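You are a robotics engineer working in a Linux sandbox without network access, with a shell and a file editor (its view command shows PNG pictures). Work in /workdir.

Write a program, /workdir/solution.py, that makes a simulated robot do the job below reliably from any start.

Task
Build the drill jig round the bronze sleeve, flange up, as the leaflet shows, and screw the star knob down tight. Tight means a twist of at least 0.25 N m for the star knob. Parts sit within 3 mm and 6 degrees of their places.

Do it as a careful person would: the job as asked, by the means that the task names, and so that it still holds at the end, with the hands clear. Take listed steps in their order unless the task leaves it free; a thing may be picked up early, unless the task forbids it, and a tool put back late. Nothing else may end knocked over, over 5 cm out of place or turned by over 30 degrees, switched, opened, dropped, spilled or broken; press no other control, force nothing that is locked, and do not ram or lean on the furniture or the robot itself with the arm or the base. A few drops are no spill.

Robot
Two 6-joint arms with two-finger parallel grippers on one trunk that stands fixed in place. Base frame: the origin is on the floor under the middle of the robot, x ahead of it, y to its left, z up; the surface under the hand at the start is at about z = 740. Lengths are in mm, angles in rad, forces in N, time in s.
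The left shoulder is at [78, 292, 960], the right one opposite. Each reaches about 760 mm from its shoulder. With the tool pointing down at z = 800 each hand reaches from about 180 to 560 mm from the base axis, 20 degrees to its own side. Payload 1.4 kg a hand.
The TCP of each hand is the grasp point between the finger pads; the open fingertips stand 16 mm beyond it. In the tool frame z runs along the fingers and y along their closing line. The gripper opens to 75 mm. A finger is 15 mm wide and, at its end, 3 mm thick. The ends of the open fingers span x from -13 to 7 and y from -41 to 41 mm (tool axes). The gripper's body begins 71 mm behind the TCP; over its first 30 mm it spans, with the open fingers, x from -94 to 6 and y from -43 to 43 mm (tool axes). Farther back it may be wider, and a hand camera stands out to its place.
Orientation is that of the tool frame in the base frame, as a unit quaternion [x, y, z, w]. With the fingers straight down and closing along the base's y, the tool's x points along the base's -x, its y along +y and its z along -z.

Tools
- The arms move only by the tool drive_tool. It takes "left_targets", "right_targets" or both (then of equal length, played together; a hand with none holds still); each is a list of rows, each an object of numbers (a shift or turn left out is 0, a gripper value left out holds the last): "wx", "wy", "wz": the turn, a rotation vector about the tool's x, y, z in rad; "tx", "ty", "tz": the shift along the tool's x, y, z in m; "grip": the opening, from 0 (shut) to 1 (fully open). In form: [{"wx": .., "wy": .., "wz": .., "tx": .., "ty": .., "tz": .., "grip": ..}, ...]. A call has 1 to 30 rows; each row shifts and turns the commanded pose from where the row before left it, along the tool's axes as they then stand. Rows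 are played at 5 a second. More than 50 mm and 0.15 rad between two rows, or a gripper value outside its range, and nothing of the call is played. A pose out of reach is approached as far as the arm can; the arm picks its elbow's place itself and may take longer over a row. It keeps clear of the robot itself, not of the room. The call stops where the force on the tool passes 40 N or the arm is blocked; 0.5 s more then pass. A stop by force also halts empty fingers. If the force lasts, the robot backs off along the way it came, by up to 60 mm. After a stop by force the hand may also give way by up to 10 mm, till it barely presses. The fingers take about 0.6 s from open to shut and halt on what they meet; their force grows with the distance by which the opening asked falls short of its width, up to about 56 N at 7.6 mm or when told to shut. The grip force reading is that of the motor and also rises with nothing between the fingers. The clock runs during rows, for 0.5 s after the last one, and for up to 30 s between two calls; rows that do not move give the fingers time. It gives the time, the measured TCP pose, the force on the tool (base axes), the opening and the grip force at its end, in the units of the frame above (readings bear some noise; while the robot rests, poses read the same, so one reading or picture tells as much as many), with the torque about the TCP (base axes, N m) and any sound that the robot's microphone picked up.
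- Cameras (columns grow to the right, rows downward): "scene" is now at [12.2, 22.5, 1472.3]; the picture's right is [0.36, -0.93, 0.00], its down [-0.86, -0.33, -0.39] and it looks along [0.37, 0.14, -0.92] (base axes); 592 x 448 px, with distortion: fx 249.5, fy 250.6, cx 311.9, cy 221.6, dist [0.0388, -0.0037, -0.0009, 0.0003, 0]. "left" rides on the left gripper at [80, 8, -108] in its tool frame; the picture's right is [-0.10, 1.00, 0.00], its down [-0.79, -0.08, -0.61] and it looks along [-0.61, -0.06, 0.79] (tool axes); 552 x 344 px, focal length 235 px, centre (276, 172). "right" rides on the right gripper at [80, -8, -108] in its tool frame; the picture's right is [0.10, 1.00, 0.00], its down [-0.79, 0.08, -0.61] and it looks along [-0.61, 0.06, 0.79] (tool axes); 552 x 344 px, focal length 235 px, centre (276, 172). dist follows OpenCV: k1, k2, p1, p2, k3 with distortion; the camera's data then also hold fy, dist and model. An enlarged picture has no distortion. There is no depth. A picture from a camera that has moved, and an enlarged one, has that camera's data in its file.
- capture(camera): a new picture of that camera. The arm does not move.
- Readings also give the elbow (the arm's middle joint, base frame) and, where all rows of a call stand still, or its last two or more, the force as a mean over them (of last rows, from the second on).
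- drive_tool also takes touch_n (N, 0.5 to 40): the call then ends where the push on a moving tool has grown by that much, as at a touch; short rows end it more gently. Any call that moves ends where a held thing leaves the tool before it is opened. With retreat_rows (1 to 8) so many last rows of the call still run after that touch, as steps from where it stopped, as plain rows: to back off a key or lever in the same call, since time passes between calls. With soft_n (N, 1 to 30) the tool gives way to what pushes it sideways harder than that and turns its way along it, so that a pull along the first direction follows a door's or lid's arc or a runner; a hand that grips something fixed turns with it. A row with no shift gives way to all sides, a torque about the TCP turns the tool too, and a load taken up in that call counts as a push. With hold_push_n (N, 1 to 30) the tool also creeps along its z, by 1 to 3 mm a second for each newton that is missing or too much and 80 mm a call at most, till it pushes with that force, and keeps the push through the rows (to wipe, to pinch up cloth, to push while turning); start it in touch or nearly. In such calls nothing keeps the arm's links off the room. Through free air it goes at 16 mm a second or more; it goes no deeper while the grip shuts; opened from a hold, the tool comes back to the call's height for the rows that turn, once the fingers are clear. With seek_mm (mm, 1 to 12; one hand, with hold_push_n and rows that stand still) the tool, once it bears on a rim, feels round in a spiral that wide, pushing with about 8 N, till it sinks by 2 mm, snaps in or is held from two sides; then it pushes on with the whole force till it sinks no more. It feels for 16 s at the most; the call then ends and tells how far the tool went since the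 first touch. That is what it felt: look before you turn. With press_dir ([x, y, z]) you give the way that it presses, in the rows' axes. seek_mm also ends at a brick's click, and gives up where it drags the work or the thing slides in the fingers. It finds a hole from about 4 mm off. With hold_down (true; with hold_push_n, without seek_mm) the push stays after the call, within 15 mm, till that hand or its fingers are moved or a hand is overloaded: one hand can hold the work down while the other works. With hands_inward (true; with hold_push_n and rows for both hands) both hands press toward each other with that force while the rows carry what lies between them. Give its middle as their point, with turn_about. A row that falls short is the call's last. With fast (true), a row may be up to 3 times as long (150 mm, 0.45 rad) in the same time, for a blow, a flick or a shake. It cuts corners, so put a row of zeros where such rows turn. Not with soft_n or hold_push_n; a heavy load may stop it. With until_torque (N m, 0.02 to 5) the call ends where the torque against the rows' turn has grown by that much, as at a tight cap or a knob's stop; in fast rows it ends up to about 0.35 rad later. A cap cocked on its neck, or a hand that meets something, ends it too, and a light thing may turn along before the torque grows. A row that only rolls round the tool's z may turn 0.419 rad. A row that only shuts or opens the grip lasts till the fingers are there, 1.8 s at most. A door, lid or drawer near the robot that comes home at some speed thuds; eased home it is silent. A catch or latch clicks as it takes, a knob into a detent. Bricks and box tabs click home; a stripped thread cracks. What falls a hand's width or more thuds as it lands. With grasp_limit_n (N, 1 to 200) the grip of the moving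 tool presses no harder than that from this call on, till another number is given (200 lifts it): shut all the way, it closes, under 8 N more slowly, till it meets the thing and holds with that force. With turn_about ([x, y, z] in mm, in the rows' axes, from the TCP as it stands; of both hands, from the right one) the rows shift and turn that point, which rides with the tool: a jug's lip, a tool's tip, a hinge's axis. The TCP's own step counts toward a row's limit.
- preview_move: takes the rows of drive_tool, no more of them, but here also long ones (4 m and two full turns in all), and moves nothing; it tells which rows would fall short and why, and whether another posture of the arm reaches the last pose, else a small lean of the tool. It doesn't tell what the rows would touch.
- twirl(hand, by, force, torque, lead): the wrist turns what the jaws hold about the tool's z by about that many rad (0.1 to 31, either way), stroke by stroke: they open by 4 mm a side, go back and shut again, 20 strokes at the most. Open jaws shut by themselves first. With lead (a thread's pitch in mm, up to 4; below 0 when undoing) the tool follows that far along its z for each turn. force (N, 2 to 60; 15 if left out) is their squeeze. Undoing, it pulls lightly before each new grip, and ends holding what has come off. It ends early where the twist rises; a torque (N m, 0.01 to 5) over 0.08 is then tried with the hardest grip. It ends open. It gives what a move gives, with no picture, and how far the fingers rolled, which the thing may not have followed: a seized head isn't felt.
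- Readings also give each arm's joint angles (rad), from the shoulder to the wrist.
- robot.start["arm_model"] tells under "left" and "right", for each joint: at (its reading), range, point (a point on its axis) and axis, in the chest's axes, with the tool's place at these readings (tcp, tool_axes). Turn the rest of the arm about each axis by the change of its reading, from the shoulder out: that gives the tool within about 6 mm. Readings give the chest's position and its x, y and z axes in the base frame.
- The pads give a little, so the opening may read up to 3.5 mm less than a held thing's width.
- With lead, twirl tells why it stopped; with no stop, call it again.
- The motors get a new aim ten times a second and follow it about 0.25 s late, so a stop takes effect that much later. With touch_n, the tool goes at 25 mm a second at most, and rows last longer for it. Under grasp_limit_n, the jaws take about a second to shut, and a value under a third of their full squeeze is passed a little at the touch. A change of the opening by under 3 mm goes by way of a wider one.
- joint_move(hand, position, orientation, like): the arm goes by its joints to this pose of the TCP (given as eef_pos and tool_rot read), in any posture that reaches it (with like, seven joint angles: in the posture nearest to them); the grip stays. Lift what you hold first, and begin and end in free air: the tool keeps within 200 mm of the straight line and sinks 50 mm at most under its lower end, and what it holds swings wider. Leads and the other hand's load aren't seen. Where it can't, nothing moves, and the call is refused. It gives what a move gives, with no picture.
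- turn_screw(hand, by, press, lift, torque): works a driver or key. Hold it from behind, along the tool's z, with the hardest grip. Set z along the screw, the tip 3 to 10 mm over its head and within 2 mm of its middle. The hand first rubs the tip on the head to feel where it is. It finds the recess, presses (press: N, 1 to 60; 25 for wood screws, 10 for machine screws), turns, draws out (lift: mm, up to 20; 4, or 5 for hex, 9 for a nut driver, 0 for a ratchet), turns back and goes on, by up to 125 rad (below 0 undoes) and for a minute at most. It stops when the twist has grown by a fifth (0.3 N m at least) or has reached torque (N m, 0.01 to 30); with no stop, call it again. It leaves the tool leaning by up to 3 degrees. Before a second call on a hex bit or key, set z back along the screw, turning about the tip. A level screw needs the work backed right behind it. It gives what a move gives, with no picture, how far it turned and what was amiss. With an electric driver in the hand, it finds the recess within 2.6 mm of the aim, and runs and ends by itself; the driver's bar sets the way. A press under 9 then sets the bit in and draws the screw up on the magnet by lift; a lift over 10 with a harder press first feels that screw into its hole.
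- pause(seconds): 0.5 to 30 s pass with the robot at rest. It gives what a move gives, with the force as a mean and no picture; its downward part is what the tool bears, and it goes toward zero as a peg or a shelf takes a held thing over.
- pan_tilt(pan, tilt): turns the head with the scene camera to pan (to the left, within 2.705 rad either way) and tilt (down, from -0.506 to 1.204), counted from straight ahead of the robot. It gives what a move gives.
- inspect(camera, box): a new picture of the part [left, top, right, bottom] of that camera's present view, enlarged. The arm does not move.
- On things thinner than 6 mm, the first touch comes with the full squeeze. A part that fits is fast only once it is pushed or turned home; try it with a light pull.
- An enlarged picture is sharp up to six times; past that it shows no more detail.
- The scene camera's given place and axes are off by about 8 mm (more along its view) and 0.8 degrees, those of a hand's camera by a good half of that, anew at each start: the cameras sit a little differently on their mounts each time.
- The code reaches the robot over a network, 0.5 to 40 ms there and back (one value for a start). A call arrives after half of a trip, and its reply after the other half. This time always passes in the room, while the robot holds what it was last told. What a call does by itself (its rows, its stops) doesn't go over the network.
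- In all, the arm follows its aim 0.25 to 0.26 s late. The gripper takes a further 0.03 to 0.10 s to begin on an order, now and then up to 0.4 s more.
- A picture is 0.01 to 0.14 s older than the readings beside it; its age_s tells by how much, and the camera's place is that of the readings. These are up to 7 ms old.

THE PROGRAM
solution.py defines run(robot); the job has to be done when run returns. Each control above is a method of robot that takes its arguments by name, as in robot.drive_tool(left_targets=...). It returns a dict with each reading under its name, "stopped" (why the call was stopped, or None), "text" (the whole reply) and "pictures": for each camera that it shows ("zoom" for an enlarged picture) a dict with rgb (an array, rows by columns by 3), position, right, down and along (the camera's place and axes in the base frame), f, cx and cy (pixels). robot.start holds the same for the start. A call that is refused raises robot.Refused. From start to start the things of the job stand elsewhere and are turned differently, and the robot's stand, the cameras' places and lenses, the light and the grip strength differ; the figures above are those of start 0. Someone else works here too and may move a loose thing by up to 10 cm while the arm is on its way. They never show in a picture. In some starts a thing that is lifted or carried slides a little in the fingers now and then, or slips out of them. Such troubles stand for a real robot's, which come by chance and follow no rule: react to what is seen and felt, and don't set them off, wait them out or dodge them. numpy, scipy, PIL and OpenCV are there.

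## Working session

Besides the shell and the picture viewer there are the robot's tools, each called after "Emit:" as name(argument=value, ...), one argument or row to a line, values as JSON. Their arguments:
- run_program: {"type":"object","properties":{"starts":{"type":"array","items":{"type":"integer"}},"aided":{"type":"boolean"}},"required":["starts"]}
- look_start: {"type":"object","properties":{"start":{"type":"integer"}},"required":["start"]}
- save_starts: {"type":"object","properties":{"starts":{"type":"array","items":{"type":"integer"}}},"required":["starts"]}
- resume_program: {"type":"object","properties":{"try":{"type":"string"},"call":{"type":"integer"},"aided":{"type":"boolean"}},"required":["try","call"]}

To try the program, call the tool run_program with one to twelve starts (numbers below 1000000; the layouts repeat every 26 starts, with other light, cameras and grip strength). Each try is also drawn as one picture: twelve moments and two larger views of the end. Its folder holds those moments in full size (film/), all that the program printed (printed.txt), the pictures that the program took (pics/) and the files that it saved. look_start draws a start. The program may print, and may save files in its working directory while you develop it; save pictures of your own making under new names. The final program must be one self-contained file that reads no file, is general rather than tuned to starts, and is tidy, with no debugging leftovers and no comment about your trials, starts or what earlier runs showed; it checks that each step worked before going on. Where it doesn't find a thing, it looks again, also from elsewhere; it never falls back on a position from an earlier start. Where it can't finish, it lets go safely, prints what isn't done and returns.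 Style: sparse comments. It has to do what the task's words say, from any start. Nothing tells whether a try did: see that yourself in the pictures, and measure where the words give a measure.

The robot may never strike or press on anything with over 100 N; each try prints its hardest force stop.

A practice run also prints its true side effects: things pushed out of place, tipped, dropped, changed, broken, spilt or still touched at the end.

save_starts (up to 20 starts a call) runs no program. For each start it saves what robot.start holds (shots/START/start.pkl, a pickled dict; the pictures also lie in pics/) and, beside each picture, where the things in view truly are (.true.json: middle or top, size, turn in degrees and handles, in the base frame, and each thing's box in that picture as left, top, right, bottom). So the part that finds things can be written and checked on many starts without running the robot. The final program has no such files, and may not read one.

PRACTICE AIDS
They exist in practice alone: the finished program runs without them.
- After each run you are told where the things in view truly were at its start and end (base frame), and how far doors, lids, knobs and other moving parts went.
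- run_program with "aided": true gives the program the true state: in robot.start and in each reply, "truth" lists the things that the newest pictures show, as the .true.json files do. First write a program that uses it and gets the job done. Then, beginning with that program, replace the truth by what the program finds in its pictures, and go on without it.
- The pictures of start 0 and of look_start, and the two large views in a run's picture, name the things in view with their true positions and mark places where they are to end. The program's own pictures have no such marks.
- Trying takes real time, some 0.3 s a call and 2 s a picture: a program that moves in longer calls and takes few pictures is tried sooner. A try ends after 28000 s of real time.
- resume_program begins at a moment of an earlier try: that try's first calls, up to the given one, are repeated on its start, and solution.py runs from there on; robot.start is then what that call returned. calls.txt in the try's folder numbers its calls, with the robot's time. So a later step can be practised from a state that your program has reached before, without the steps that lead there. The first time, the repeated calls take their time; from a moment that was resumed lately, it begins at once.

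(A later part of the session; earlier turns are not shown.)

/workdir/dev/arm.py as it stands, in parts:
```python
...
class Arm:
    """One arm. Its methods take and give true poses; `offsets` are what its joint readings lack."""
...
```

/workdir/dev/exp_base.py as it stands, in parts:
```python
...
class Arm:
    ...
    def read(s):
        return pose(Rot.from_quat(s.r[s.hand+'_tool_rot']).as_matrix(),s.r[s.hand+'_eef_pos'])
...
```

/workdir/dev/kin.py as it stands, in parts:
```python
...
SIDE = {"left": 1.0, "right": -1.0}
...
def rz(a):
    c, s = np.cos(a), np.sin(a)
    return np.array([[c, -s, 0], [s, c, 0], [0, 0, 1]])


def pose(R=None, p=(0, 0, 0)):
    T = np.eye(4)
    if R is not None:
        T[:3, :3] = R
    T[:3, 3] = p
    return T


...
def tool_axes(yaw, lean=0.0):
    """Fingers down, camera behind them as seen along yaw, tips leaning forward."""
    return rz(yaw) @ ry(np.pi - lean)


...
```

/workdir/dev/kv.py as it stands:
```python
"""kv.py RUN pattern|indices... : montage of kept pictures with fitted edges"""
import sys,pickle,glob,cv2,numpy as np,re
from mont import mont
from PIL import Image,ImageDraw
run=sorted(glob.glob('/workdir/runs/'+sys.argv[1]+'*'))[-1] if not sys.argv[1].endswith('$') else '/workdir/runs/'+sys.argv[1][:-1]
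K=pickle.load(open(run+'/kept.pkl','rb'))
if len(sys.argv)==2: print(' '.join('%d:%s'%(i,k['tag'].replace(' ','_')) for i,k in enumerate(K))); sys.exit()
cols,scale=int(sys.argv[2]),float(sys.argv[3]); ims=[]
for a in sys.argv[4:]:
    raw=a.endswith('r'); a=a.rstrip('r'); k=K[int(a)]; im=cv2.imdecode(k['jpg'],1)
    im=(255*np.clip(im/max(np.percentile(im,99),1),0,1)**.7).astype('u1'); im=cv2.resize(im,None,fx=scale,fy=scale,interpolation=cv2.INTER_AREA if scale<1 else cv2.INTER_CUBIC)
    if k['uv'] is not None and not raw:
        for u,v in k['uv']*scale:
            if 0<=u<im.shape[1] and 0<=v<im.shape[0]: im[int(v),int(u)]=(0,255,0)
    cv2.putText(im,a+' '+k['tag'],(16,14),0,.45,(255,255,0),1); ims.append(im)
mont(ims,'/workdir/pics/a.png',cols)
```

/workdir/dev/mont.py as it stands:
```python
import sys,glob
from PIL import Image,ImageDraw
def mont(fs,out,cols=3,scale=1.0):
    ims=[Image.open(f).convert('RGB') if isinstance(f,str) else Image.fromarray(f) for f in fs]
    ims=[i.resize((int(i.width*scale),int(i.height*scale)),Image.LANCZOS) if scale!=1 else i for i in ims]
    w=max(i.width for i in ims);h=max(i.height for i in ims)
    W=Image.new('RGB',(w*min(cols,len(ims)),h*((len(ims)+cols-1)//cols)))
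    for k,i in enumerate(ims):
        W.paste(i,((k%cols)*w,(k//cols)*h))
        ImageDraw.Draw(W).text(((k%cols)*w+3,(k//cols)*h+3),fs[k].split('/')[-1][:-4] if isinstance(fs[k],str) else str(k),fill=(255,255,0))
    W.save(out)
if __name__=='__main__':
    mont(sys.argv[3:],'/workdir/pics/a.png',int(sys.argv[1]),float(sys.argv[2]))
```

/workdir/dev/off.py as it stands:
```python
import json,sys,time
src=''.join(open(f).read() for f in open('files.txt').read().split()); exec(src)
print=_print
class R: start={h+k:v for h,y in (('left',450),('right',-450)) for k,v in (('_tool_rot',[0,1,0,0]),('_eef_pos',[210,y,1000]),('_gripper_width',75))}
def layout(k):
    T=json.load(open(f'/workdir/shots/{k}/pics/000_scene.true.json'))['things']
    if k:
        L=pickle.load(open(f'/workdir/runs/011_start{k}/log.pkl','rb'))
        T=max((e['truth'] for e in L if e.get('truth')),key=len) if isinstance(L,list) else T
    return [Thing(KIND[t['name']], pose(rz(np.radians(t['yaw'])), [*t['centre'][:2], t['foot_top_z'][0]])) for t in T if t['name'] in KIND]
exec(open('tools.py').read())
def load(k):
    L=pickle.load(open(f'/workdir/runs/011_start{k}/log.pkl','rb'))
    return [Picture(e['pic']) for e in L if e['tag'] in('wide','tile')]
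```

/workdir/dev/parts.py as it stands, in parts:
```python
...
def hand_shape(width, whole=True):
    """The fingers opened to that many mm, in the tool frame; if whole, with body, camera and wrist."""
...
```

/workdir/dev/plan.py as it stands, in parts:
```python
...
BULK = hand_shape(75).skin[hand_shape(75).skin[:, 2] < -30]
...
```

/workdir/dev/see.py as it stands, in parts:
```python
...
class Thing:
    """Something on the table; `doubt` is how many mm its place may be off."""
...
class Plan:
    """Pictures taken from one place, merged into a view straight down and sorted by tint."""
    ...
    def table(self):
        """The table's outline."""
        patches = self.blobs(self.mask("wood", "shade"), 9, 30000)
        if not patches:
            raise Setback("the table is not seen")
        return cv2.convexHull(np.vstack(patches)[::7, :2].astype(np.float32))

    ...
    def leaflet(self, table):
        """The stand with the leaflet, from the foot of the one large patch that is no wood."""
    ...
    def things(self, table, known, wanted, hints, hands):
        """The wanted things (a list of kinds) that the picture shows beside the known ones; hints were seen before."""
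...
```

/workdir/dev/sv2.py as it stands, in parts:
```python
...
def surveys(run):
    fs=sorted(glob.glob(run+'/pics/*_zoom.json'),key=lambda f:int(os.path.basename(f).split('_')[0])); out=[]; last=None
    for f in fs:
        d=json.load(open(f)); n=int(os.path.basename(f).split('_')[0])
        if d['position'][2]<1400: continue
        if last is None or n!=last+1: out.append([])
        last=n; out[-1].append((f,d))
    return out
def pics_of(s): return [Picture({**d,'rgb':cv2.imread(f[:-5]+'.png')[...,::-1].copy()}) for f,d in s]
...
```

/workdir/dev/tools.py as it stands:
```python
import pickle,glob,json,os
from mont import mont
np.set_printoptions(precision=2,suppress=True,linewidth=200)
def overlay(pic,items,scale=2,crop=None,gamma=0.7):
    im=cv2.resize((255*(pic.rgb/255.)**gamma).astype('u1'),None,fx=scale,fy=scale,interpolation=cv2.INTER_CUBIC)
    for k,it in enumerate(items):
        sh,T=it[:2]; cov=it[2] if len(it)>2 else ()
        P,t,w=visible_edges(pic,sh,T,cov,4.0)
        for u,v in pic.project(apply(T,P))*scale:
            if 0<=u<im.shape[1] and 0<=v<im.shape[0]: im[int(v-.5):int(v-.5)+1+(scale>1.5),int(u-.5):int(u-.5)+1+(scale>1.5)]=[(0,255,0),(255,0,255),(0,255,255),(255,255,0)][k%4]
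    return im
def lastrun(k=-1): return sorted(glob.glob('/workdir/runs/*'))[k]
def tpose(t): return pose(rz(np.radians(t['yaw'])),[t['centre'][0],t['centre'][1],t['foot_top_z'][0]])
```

View /workdir/pics/a.png

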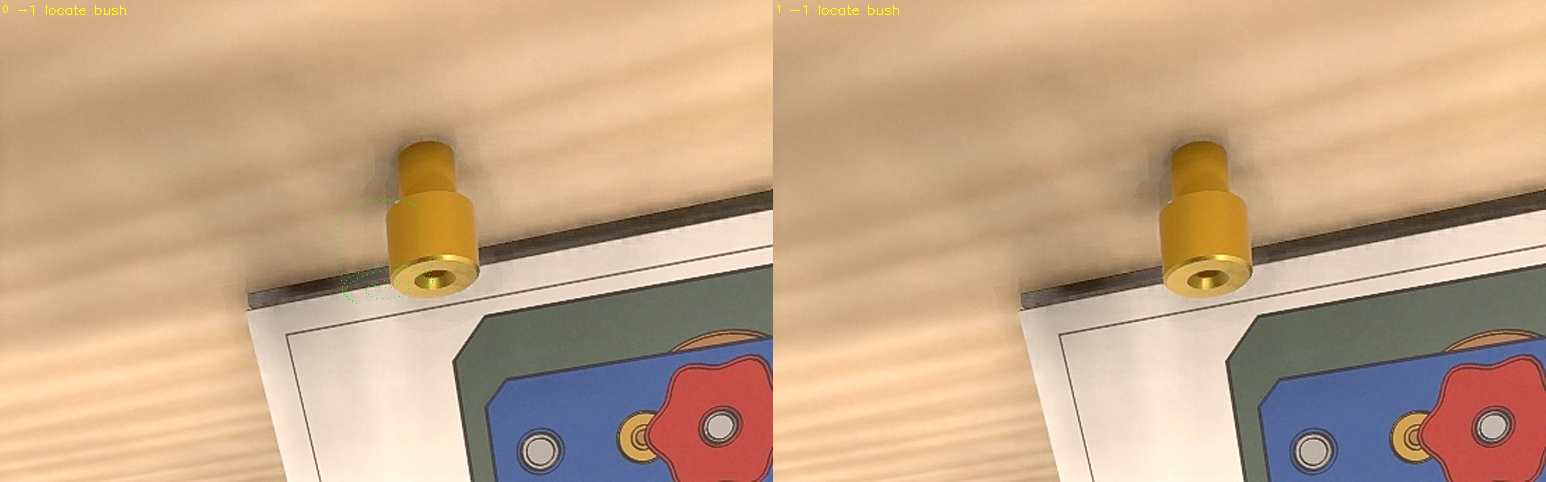

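```bash
cd /workdir/runs; sed -n 186,212p 031_start14/log.txt | cut -c1-260; awk '$2>1080 && $2<1135' 031_start14/calls.txt | tr '\n' ';'; ls 031_start14/film; grep -n "cost\|tight\|^slide" 031_start1[356]/log.txt 031_start20/log.txt | cut -c1-170
```

```text
  jig 0.67 561 [ 0.64 -2.14 -0.67] [-0.11  0.77]
  seen 0.56 113 [0.31 0.26 2.42]
  locate collar 0.71 237 [ 586.27 -145.16  740.41] [-2.35 -4.19  1.  ] 
collar right cost 2.7 [  20. -150.] False t 1060.4
  locate collar 0.62 499 [ 587.14 -144.52  739.98] [ 0.86  0.64 -0.43] 
  locate collar 0.65 553 [ 587.08 -144.19  740.09] [-0.05  0.33  0.11] 
  at grasp [-0.68 -0.28 -0.32]
  width 22.8 52.4
  load 0.68 420 [-0.03 -0.16  0.02] [-0.6   0.48  0.14] 22.8
STOP 1099.4 stopped in row 27 (right hand): the arm was blocked; the commanded pose is now the measured one []
SETBACK the hand met something on its way 1099.4
  load 0.68 422 [-0.02  0.03 -0.03] [ 0.02 -0.01 -0.  ] 22.8
  down 12 14.058045764419035
  down 3 4.752926282883209
  down -5 0.3134467904402527
  down -13 0.28790699649061935
  locate collar 0.62 459 [347.29 -98.93 739.62] [1.23 0.9  0.11] 
STOCK [('leaflet', 664, 270), ('base', 300, 119), ('holder', 488, -36), ('knob', 345, -2), ('collar', 341, -101)] missing []
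  locate collar 0.60 238 [346.48 -97.8  750.17] [ 5.77  3.65 10.65] 
collar left cost 1.4 [ 10. 180.] False t 1161.2
  locate collar 0.53 482 [346.44 -97.57 750.4 ] [-0.04  0.23  0.23] 
  locate collar 0.50 541 [346.82 -96.15 751.31] [0.38 1.42 0.9 ] 
  at grasp [-0.63 -0.52 -0.01]
  locate collar 0.61 245 [348.23 -96.66 749.98] [ 1.79  0.9  -0.42] 
collar left cost 1.5 [ 20. 180.] False t 1184.5
  locate collar 0.51 497 [346.26 -96.91 750.45] [-1.96 -0.25  0.47] 
  locate collar 0.54 550 [347.06 -95.92 750.8 ] [0.8  0.99 0.35] 
471 1080.7 s drive_tool;472 1082.3 s drive_tool;473 1084.6 s drive_tool;474 1086.3 s drive_tool;475 1088.8 s drive_tool;476 1090.6 s drive_tool;477 1092.3 s drive_tool;478 1092.3 s inspect;479 1099.4 s drive_tool;480 1101.0 s drive_tool;481 1106.5 s drive_tool;482 1110.0 s drive_tool;483 1111.8 s drive_tool;484 1113.5 s drive_tool;485 1113.6 s inspect;486 1117.1 s drive_tool;487 1119.8 s drive_tool;488 1122.4 s drive_tool;489 1125.0 s drive_tool;490 1127.9 s drive_tool;491 1129.5 s drive_tool;492 1131.0 s drive_tool;493 1134.2 s drive_tool;494 1134.2 s inspect;00_0s.png
01_61s.png
02_116s.png
03_186s.png
04_297s.png
05_422s.png
06_652s.png
07_895s.png
08_1106s.png
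09_1268s.png
10_1564s.png
11_1790s.png
031_start13/log.txt:11:ring left cost 1.5 [-13. -90.] False t 88.1
031_start13/log.txt:31:sleeve left cost 0.0 [ 10. -30.] False t 193.6
031_start13/log.txt:53:pillar left cost 2.2 [ 28. -90.] False t 292.7
031_start13/log.txt:74:pillar left cost 1.0 [ 28. -15.] False t 393.2
031_start13/log.txt:84:tight travel -0.1
031_start13/log.txt:98:plate left cost 1.1 [20.  0.] False t 524.5
031_start13/log.txt:119:bush left cost 0.5 [  0. -30.] False t 640.5
031_start13/log.txt:122:bush left cost 1.5 [-13.  30.] False t 657.6
031_start13/log.txt:147:bush right cost 6.3 [20. 15.] (array([395.,   0.]), array([0., 0., 1.])) t 800.8
031_start13/log.txt:159:bush left cost 2.1 [ -13. -150.] False t 871.0
031_start13/log.txt:178:collar left cost 1.4 [10.  0.] False t 967.2
031_start13/log.txt:196:knob right cost 4.4 [10.  0.] (array([370.,   0.]), array([0., 0., 1.])) t 1062.1
031_start13/log.txt:209:knob left cost 0.3 [ 0. 15.] False t 1132.7
031_start15/log.txt:11:ring left cost 2.0 [-13. -45.] False t 89.9
031_start15/log.txt:33:sleeve left cost 0.2 [ 20. -90.] False t 205.8
031_start15/log.txt:36:sleeve left cost 1.1 [ 28. -90.] False t 222.6
031_start15/log.txt:56:pillar left cost 2.1 [  36. -150.] False t 330.9
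031_start15/log.txt:85:pillar right cost 0.3 [28.  0.] False t 495.7
031_start15/log.txt:91:tight travel -0.0
031_start15/log.txt:105:plate left cost 0.6 [ 10. 180.] False t 602.9
031_start15/log.txt:115:plate left cost 0.7 [0. 0.] False t 663.5
031_start15/log.txt:136:bush left cost 4.1 [ 28. 180.] False t 778.1
031_start15/log.txt:153:bush right cost 8.3 [ 44. -15.] (array([ 520., -325.]), array([0., 0., 1.])) t 877.9
031_start15/log.txt:167:bush right cost 3.0 [28.  0.] False t 959.5
031_start15/log.txt:186:collar left cost 1.1 [10.  0.] False t 1052.3
031_start15/log.txt:206:knob right cost 4.3 [ 10. -60.] (array([370., -75.]), array([0., 0., 1.])) t 1157.8
031_start15/log.txt:219:knob left cost 0.5 [  0. -45.] False t 1229.8
031_start16/log.txt:2:slide [-63.92 -13.77   0.  ] left [ 10. -15.] []
031_start16/log.txt:11:slide [-63.92 -13.77   0.  ] left [ 10. -15.] []
031_start16/log.txt:22:ring left cost 1.4 [-13. -75.] False t 137.1
031_start16/log.txt:42:sleeve left cost 2.6 [ 28. -30.] False t 232.0
031_start16/log.txt:64:pillar left cost 2.0 [ 20. -30.] False t 343.4
031_start16/log.txt:85:pillar left cost 0.9 [ 36. -30.] False t 445.2
031_start20/log.txt:2:slide [-196.84 -175.54    0.  ] left [ 10. -90.] ['plate']
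031_start20/log.txt:11:slide [-196.84 -175.54    0.  ] left [ 10. -90.] ['plate']
031_start20/log.txt:13:plate left cost 3.6 [ 10. 180.] (array([320., 550.]), array([0., 0., 1.])) t 87.6
031_start20/log.txt:24:slide [-135.35  -99.28    0.  ] left [ 10. -75.] []
031_start20/log.txt:39:ring left cost 1.4 [ -13. -135.] False t 218.0
031_start20/log.txt:59:sleeve left cost 0.0 [ 10. -90.] False t 315.7
031_start20/log.txt:81:pillar left cost 0.8 [  28. -165.] False t 430.3
031_start20/log.txt:89:tight travel -0.1
031_start20/log.txt:103:pillar left cost 0.7 [ 28. -15.] False t 533.9
031_start20/log.txt:124:plate left cost 0.4 [10.  0.] False t 637.5
031_start20/log.txt:145:bush left cost 0.6 [  0. -15.] False t 744.0
031_start20/log.txt:173:bush left cost 4.3 [ 36. -30.] (array([345.,  25.]), array([0., 0., 1.])) t 848.1
031_start20/log.txt:185:bush left cost 0.6 [-13. 180.] False t 918.8
031_start20/log.txt:204:collar left cost 1.8 [ 10. -15.] False t 998.5
031_start20/log.txt:220:knob left cost 2.1 [  0. -45.] False t 1073.3
```

View /workdir/runs/031_start14/film/08_1106s.png

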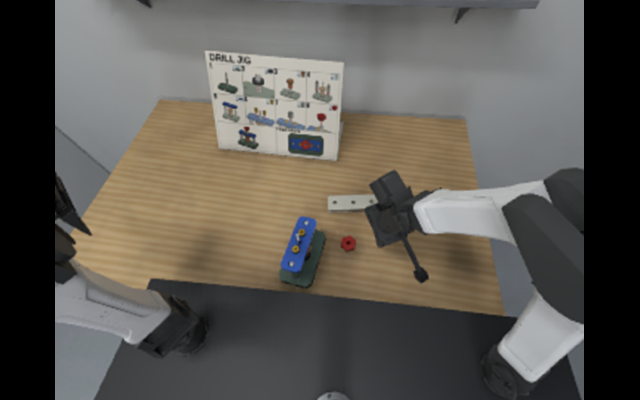

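```bash
cd /workdir/dev; python3 kv.py 031_start14 | tr ' ' '\n' | grep -n collar | head -30 | tr '\n' ' '; cat ../runs/031_start14/printed.txt | head; grep -n "cal \|STOCK" ../runs/031_start14/log.txt | cut -c1-250
```

```text
105:104:locate_collar 106:105:locate_collar 107:106:locate_collar 108:107:load_collar 109:108:load_collar 110:109:locate_collar 111:110:locate_collar 112:111:locate_collar 113:112:locate_collar 114:113:locate_collar 115:114:locate_collar 116:115:locate_collar 117:116:locate_collar 118:117:load_collar 119:118:load_collar SETBACK the hand met something on its way 1099.4
1:STOCK [('leaflet', 662, 270), ('base', 263, 107), ('holder', 488, -36), ('plate', 497, 183), ('sleeve', 267, 296), ('knob', 345, -2), ('ring', 398, 296), ('pillar', 477, 48), ('pillar', 484, -8), ('collar', 583, -150), ('bush', 624, -50), ('bush', 
4:cal right 0.77 worst 0.4 [ 0.05  0.26 -0.42 -5.01  0.48 -0.16] [275.36 106.46 741.59] [-0.64  0.59]
5:cal right 0.75 worst 2.0 [-0.07 -0.   -0.62 -4.46 -0.58 -0.87] [268.42 108.44 739.72] [-0.44 -0.34]
6:cal right 0.75 worst 2.2 [-0.13 -0.29 -0.18 -4.63 -0.65 -1.16] [268.27 109.11 741.18] [-0.63 -0.12]
7:cal right 0.76 worst 2.8 [-0.14  0.49 -1.1  -4.22 -0.62 -1.54] [269.46 108.61 742.79] [-0.64  0.06]
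8:cal right 0.75 worst 3.8 [-0.09  0.54 -1.15 -4.27 -0.48 -1.27] [271.23 108.95 741.88] [-0.58  0.09]
9:cal right 0.77 worst 4.1 [-0.1   0.6  -1.26 -4.21 -0.39 -1.26] [270.14 108.69 741.16] [-0.43  0.37]
21:cal left 0.73 worst 0.3 [-0.07 -0.51 -0.61 -3.61 -1.88  0.13] [303.35 121.96 744.13] [0.05 0.62]
22:cal left 0.74 worst 0.7 [ 0.16 -0.69 -0.46 -3.53 -1.47  1.59] [302.6  122.26 743.84] [0.14 0.3 ]
23:cal left 0.76 worst 0.9 [ 0.2  -0.89 -0.28 -3.63 -1.45  1.35] [302.02 122.13 744.33] [-0.   0.5]
24:cal left 0.75 worst 0.9 [ 0.26 -1.02 -0.16 -3.7  -1.49  1.5 ] [303.27 123.13 743.72] [0.13 0.76]
25:cal left 0.74 worst 0.9 [ 0.24 -1.09 -0.03 -3.78 -1.47  1.45] [302.34 124.05 744.88] [0.05 0.53]
26:cal left 0.72 worst 1.5 [ 0.26 -1.05 -0.04 -3.84 -1.39  1.76] [302.15 122.17 744.68] [-0.13  0.34]
203:STOCK [('leaflet', 664, 270), ('base', 300, 119), ('holder', 488, -36), ('knob', 345, -2), ('collar', 341, -101)] missing []
```

```bash
cd /workdir/dev; python3 kv.py 031_start14 3 1.1 109 110 111 112 115 116; sed -n 205,228p ../runs/031_start14/log.txt | cut -c1-150
```

```text
collar left cost 1.4 [ 10. 180.] False t 1161.2
  locate collar 0.53 482 [346.44 -97.57 750.4 ] [-0.04  0.23  0.23] 
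  locate collar 0.50 541 [346.82 -96.15 751.31] [0.38 1.42 0.9 ] 
  at grasp [-0.63 -0.52 -0.01]
  locate collar 0.61 245 [348.23 -96.66 749.98] [ 1.79  0.9  -0.42] 
collar left cost 1.5 [ 20. 180.] False t 1184.5
  locate collar 0.51 497 [346.26 -96.91 750.45] [-1.96 -0.25  0.47] 
  locate collar 0.54 550 [347.06 -95.92 750.8 ] [0.8  0.99 0.35] 
  at grasp [-0.58 -1.95 -0.01]
  locate collar 0.53 550 [346.68 -95.84 750.97] [-0.38  0.08  0.17] 
  at grasp [ 0.32 -0.08 -0.42]
  width 22.7 51.5
  load 0.59 415 [ 1.4  -0.15 -0.9 ] [-0.36 -1.55  0.08] 22.7
  load 0.72 421 [ 0.    0.12 -0.04] [ 0.2   0.14 -0.04] 22.7
  jig 0.57 531 [-2.39  2.16  3.02] [0.07 0.42]
  part at [  0.22   1.5  162.48] [ 0.13 -0.8  -1.24]
  jig 0.58 536 [-0.75  0.62 -0.33] [ 0.26 -0.07]
  part at [  0.09   0.79 152.86] [-0.55 -0.35  0.07]
  pushed [-0.75  0.45 -8.58] [-0.2, -0.2, -0.8] [-0.39  0.  ]
  seat push 2 [ 0.54  0.15 -0.37]
  jig 0.66 442 [ 1.49 -1.78 -0.68] [-0.02  0.97]
  seen 0.69 157 [-0.19  0.06  0.32]
  locate knob 0.83 111 [350.19   1.03 746.16] [-0.87 -0.46  6.09] 
knob left cost 0.3 [   0. -165.] False t 1272.7
```

View /workdir/pics/a.png

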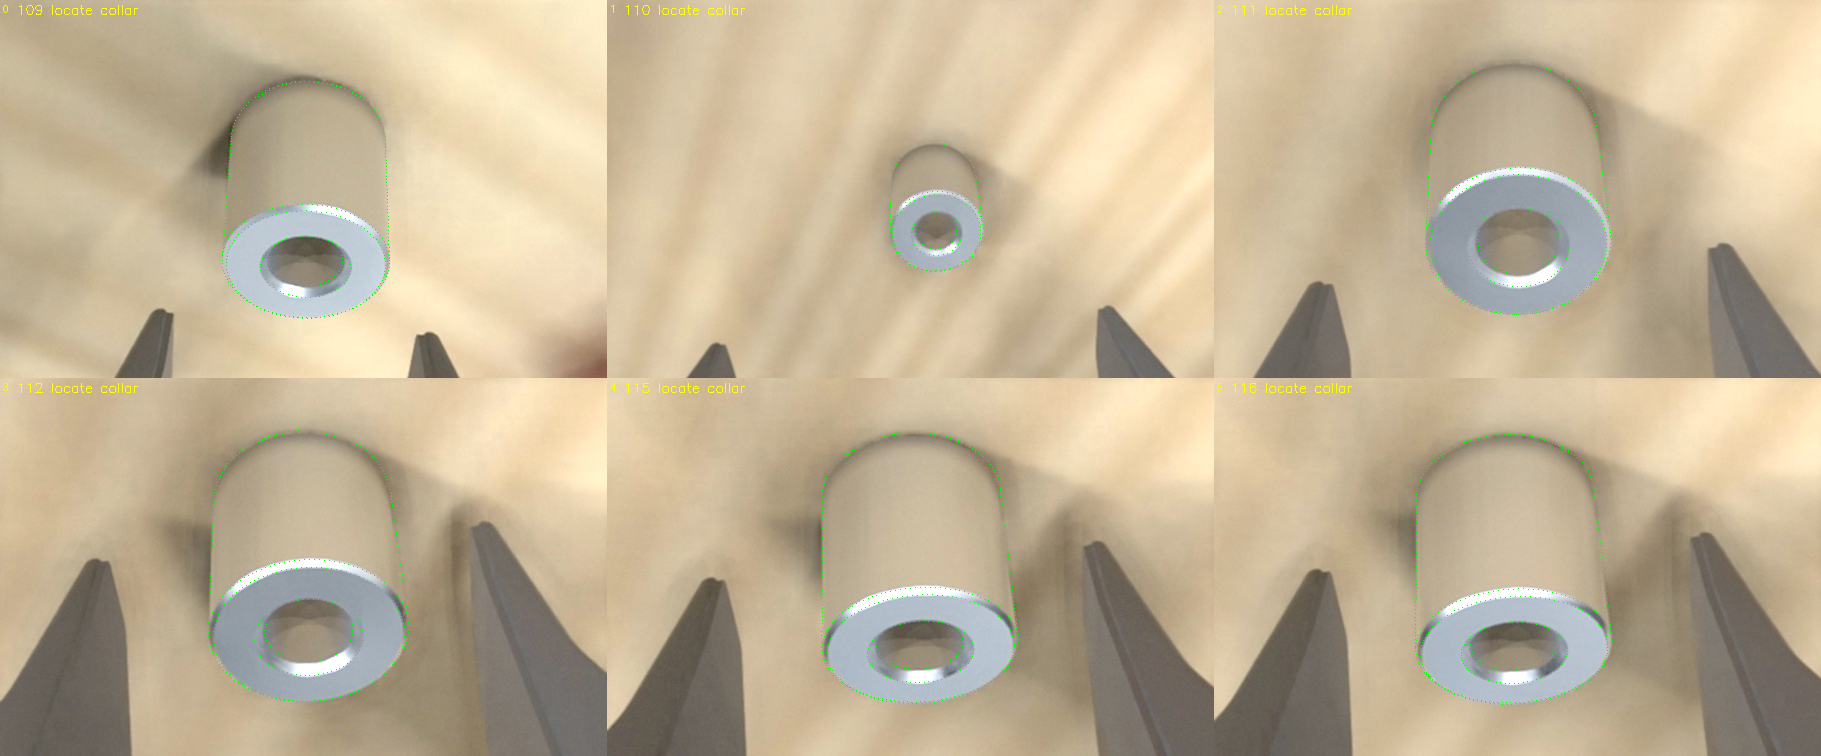

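```bash
cd /workdir/dev; cat > mklay.py <<'E'
exec(open('sv2.py').read().split("if __name__")[0])
for run in sys.argv[1:]:
    run='/workdir/runs/'+run; k=int(run.split('start')[1])%26
    p=Plan(pics_of(surveys(run)[0]),None); tab=p.table(); lf=p.leaflet(tab)
    class RR: start={h+k:v for h,y in (('left',1),('right',-1)) for k,v in (('_tool_rot',Rot.from_matrix(tool_axes(.8*y,.1)).as_quat()),('_eef_pos',[215,520*y,1000]),('_gripper_width',75))}
    hands=[Thing('hand',Arm(RR,h).pose(),hand_shape(75)) for h in SIDE]
    th=p.things(tab,lf,['base','holder','plate','sleeve','knob','ring','pillar','pillar','collar','bush','bush'],[],hands)
    pickle.dump((tab,[(t.kind,t.T) for t in lf+th]),open(f'lay{k}.pkl','wb')); print(k,len(lf+th),flush=True)
E
python3 mklay.py 031_start13 031_start14 031_start15 031_start16 & python3 mklay.py 031_start17 031_start18 031_start19 031_start20; wait
cat > reach.py <<'E'
exec(open('off.py').read())
import collections
D=collections.defaultdict(list)
for k in range(1,21):
    tab,th=pickle.load(open(f'lay{k}.pkl','rb'))
    for a in th: D[a[0]].append(int(min(np.hypot(a[1][0,3]-60,a[1][1,3]-s) for s in (300,-300))))
for k,v in D.items(): print(k,sorted(v))
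print(BULK[np.argsort(-BULK[:,0])[:8]])
for L in range(44,72,3):
    R=tool_axes(0,np.radians(L)); tip=(np.array([[7,0,15],[-3.7,0,15]])@R.T)[:,2].min()
    print(L,'camera over tip %.1f'%((BULK@R.T)[:,2].min()-tip), 'side roll %.1f'%((hand_shape(0).skin[hand_shape(0).skin[:,2]<-30]@(R@rz(np.pi/2)).T)[:,2].min()+15*np.cos(np.radians(L))))
E
python3 reach.py
```

```text
13 12
17 12
14 12
18 12
15 12
19 12
16 12
20 12
leaflet [547, 573, 586, 602, 617, 620, 635, 640, 642, 650, 655, 655, 660, 678, 689, 691, 698, 718, 736, 740]
base [279, 282, 291, 313, 319, 325, 353, 359, 364, 371, 402, 414, 421, 429, 430, 447, 478, 489, 591, 595]
holder [419, 429, 435, 437, 449, 454, 476, 481, 493, 498, 503, 513, 514, 524, 531, 532, 547, 606, 611, 614]
plate [299, 389, 407, 412, 437, 440, 440, 451, 455, 467, 477, 481, 491, 495, 507, 522, 557, 562, 566, 578]
sleeve [207, 238, 242, 256, 292, 300, 331, 353, 363, 370, 388, 393, 395, 405, 440, 466, 483, 520, 540, 583]
knob [233, 293, 340, 349, 349, 353, 364, 367, 370, 412, 415, 420, 425, 444, 455, 528, 557, 616, 637, 657]
ring [240, 241, 280, 305, 329, 337, 352, 358, 386, 436, 442, 447, 447, 451, 465, 493, 496, 531, 558, 629]
pillar [427, 435, 444, 449, 449, 450, 459, 459, 466, 475, 478, 480, 482, 487, 487, 493, 500, 503, 509, 515, 515, 526, 527, 529, 530, 533, 533, 537, 546, 552, 553, 563, 571, 571, 572, 593, 596, 605, 605, 622]
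collar [262, 343, 350, 358, 381, 388, 394, 397, 405, 422, 425, 427, 461, 465, 492, 494, 544, 575, 594, 698]
bush [295, 302, 304, 309, 330, 336, 339, 355, 372, 373, 397, 402, 410, 411, 412, 415, 418, 428, 436, 439, 449, 453, 462, 478, 483, 490, 492, 500, 517, 528, 532, 550, 556, 580, 597, 599, 603, 616, 635, 648]
[[ 106.85  -22.   -125.09]
 [ 106.85   22.   -125.09]
 [  87.85  -22.   -100.6 ]
 [  87.85   22.   -100.6 ]
 [  86.31  -22.   -141.03]
 [  86.31   22.   -141.03]
 [  80.     14.   -117.  ]
 [  80.     14.   -134.  ]]
44 camera over tip 27.0 side roll 28.4
47 camera over tip 19.7 side roll 23.7
50 camera over tip 12.4 side roll 18.9
53 camera over tip 4.6 side roll 14.0
56 camera over tip -4.4 side roll 9.1
59 camera over tip -13.4 side roll 4.2
62 camera over tip -22.4 side roll -0.8
65 camera over tip -31.3 side roll -5.7
68 camera over tip -40.1 side roll -10.6
71 camera over tip -48.8 side roll -15.5
```

```bash
cd /workdir/runs; grep -h "^  slide" 031_start16/log.txt 031_start20/log.txt 030*/log.txt | cut -c1-140; grep -n "STOCK\|TRUTH\|SETBACK" 027_start28/log.txt | cut -c1-330 | head -12
```

```text
  slide [-8.82 -1.12 -1.23] [-3.23 -0.7   0.  ] [-0.53 -1.6   0.65] 18.5 [7.2, 1.5, -9.6]
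  slide [-0.32  1.52 -0.75] [-4.99 -0.92  0.  ] [-0.49  0.01  0.19] 18.5 [5.0, 1.2, -9.1]
  slide [ 1.12  1.39 -0.83] [-5.05 -0.61  0.  ] [-0.5   0.47  0.18] 18.5 [5.5, 1.0, -8.8]
  slide [-7.45 -4.01 -1.61] [-2.66 -1.95  0.  ] [-0.36 -1.84  1.1 ] 18.5 [5.1, 3.4, -10.0]
  slide [ 0.26  1.14 -1.49] [-4.15 -2.75  0.  ] [-0.73  0.03  0.29] 18.5 [5.3, 2.0, -9.0]
  slide [-0.86  0.02 -0.91] [-4.1  -2.53  0.  ] [-0.69  0.05  0.4 ] 18.5 [2.6, 2.4, -7.9]
  slide [ 1.67  0.35 -1.2 ] [-4.27 -2.52  0.  ] [-0.75  0.54  0.39] 18.5 [5.5, 1.5, -8.2]
  slide [-0.44 -0.47 -0.86] [-3.94 -2.45  0.  ] [-0.57  0.1   0.63] 18.5 [4.3, 2.5, -7.7]
  slide [-0.76  0.49 -0.93] [-4.02 -2.55  0.  ] [-0.7   0.35  0.27] 18.5 [5.7, 1.9, -7.2]
  slide [ 0.57  0.69 -0.88] [-4.18 -2.45  0.  ] [-0.73  0.49  0.26] 18.5 [4.3, 2.1, -8.0]
  slide [-7.97 -0.75 -1.24] [-3.15 -1.    0.  ] [-0.91 -0.95  1.03] 18.5 [5.2, 2.7, -8.5]
  slide [-2.81  0.97 -1.17] [-4.74 -1.15  0.  ] [-0.65 -0.05  0.54] 18.5 [5.7, 1.1, -7.9]
  slide [ 0.99  0.56 -0.84] [-5.3  -0.95  0.  ] [-0.51  0.52  0.76] 18.5 [3.7, 2.5, -8.8]
  slide [ 1.11 -0.47 -1.07] [-5.1  -0.84  0.  ] [-0.4   0.75  0.64] 18.5 [5.2, 1.2, -8.3]
1:STOCK [('leaflet', 612, 181), ('base', 359, -244), ('holder', 502, -241), ('plate', 514, 185), ('sleeve', 301, 245), ('knob', 290, 6), ('ring', 543, 465), ('pillar', 502, -157), ('pillar', 503, -213), ('collar', 513, 69), ('bush', 557, -32), ('bush', 560, -211)] missing []
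88:SETBACK the pillar slipped out 506.4
89:STOCK [('leaflet', 612, 181), ('base', 359, -244), ('holder', 502, -240), ('plate', 550, 136), ('knob', 290, 6), ('pillar', 503, -213), ('pillar', 409, -278, 'LYING'), ('collar', 513, 69), ('bush', 557, -32), ('bush', 560, -211)] missing []
90:TRUTH [('base', 352, -245, 814, -114, 0), ('ring', 352, -245, 766, -76, 0), ('sleeve', 352, -245, 803, 72, 0), ('pillar', 426, -235, 751, -31, 90), ('bush', 550, -211, 752, 11, 0), ('pillar', 492, -213, 796, -89, 0), ('bush', 546, -34, 752, 100, 0), ('plate', 538, 131, 746, 110, 0), ('collar', 502, 65, 753, 95, 0), ('knob', 2
110:SETBACK there is no way to move the pillar 627.3
111:STOCK [('leaflet', 612, 181), ('base', 359, -244), ('holder', 502, -240), ('plate', 550, 136), ('knob', 290, 6), ('collar', 513, 69), ('bush', 557, -32), ('bush', 560, -211)] missing ['pillar']
112:TRUTH [('base', 352, -245, 814, -114, 0), ('ring', 352, -245, 766, -76, 0), ('sleeve', 352, -245, 803, 72, 0), ('pillar', 426, -235, 751, -31, 90), ('bush', 550, -211, 752, 11, 0), ('pillar', 374, -194, 796, -68, 0), ('bush', 546, -34, 752, 100, 0), ('plate', 538, 131, 746, 110, 0), ('collar', 502, 65, 753, 95, 0), ('knob', 
113:STOCK [('leaflet', 612, 181), ('base', 359, -244), ('holder', 502, -240), ('plate', 550, 136), ('knob', 290, 6), ('collar', 513, 69), ('bush', 557, -32), ('bush', 560, -211)] missing ['pillar']
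114:TRUTH [('base', 352, -245, 814, -114, 0), ('ring', 352, -245, 766, -76, 0), ('sleeve', 352, -245, 803, 72, 0), ('pillar', 426, -235, 751, -31, 90), ('bush', 550, -211, 752, 11, 0), ('pillar', 374, -194, 796, -68, 0), ('bush', 546, -34, 752, 100, 0), ('plate', 538, 131, 746, 110, 0), ('collar', 502, 65, 753, 95, 0), ('knob', 
115:STOCK [('leaflet', 612, 181), ('base', 359, -244), ('holder', 502, -240), ('plate', 550, 136), ('knob', 290, 6), ('collar', 513, 69), ('bush', 557, -32), ('bush', 560, -211)] missing ['pillar']
116:TRUTH [('base', 352, -245, 814, -114, 0), ('ring', 352, -245, 766, -76, 0), ('sleeve', 352, -245, 803, 72, 0), ('pillar', 426, -235, 751, -31, 90), ('bush', 550, -211, 752, 11, 0), ('pillar', 374, -194, 796, -68, 0), ('bush', 546, -34, 752, 100, 0), ('plate', 538, 131, 746, 110, 0), ('collar', 502, 65, 753, 95, 0), ('knob', 
117:STOCK [('leaflet', 612, 181), ('base', 359, -244), ('holder', 502, -240), ('plate', 550, 136), ('knob', 290, 6), ('collar', 513, 69), ('bush', 557, -32), ('bush', 560, -211)] missing ['pillar']
```

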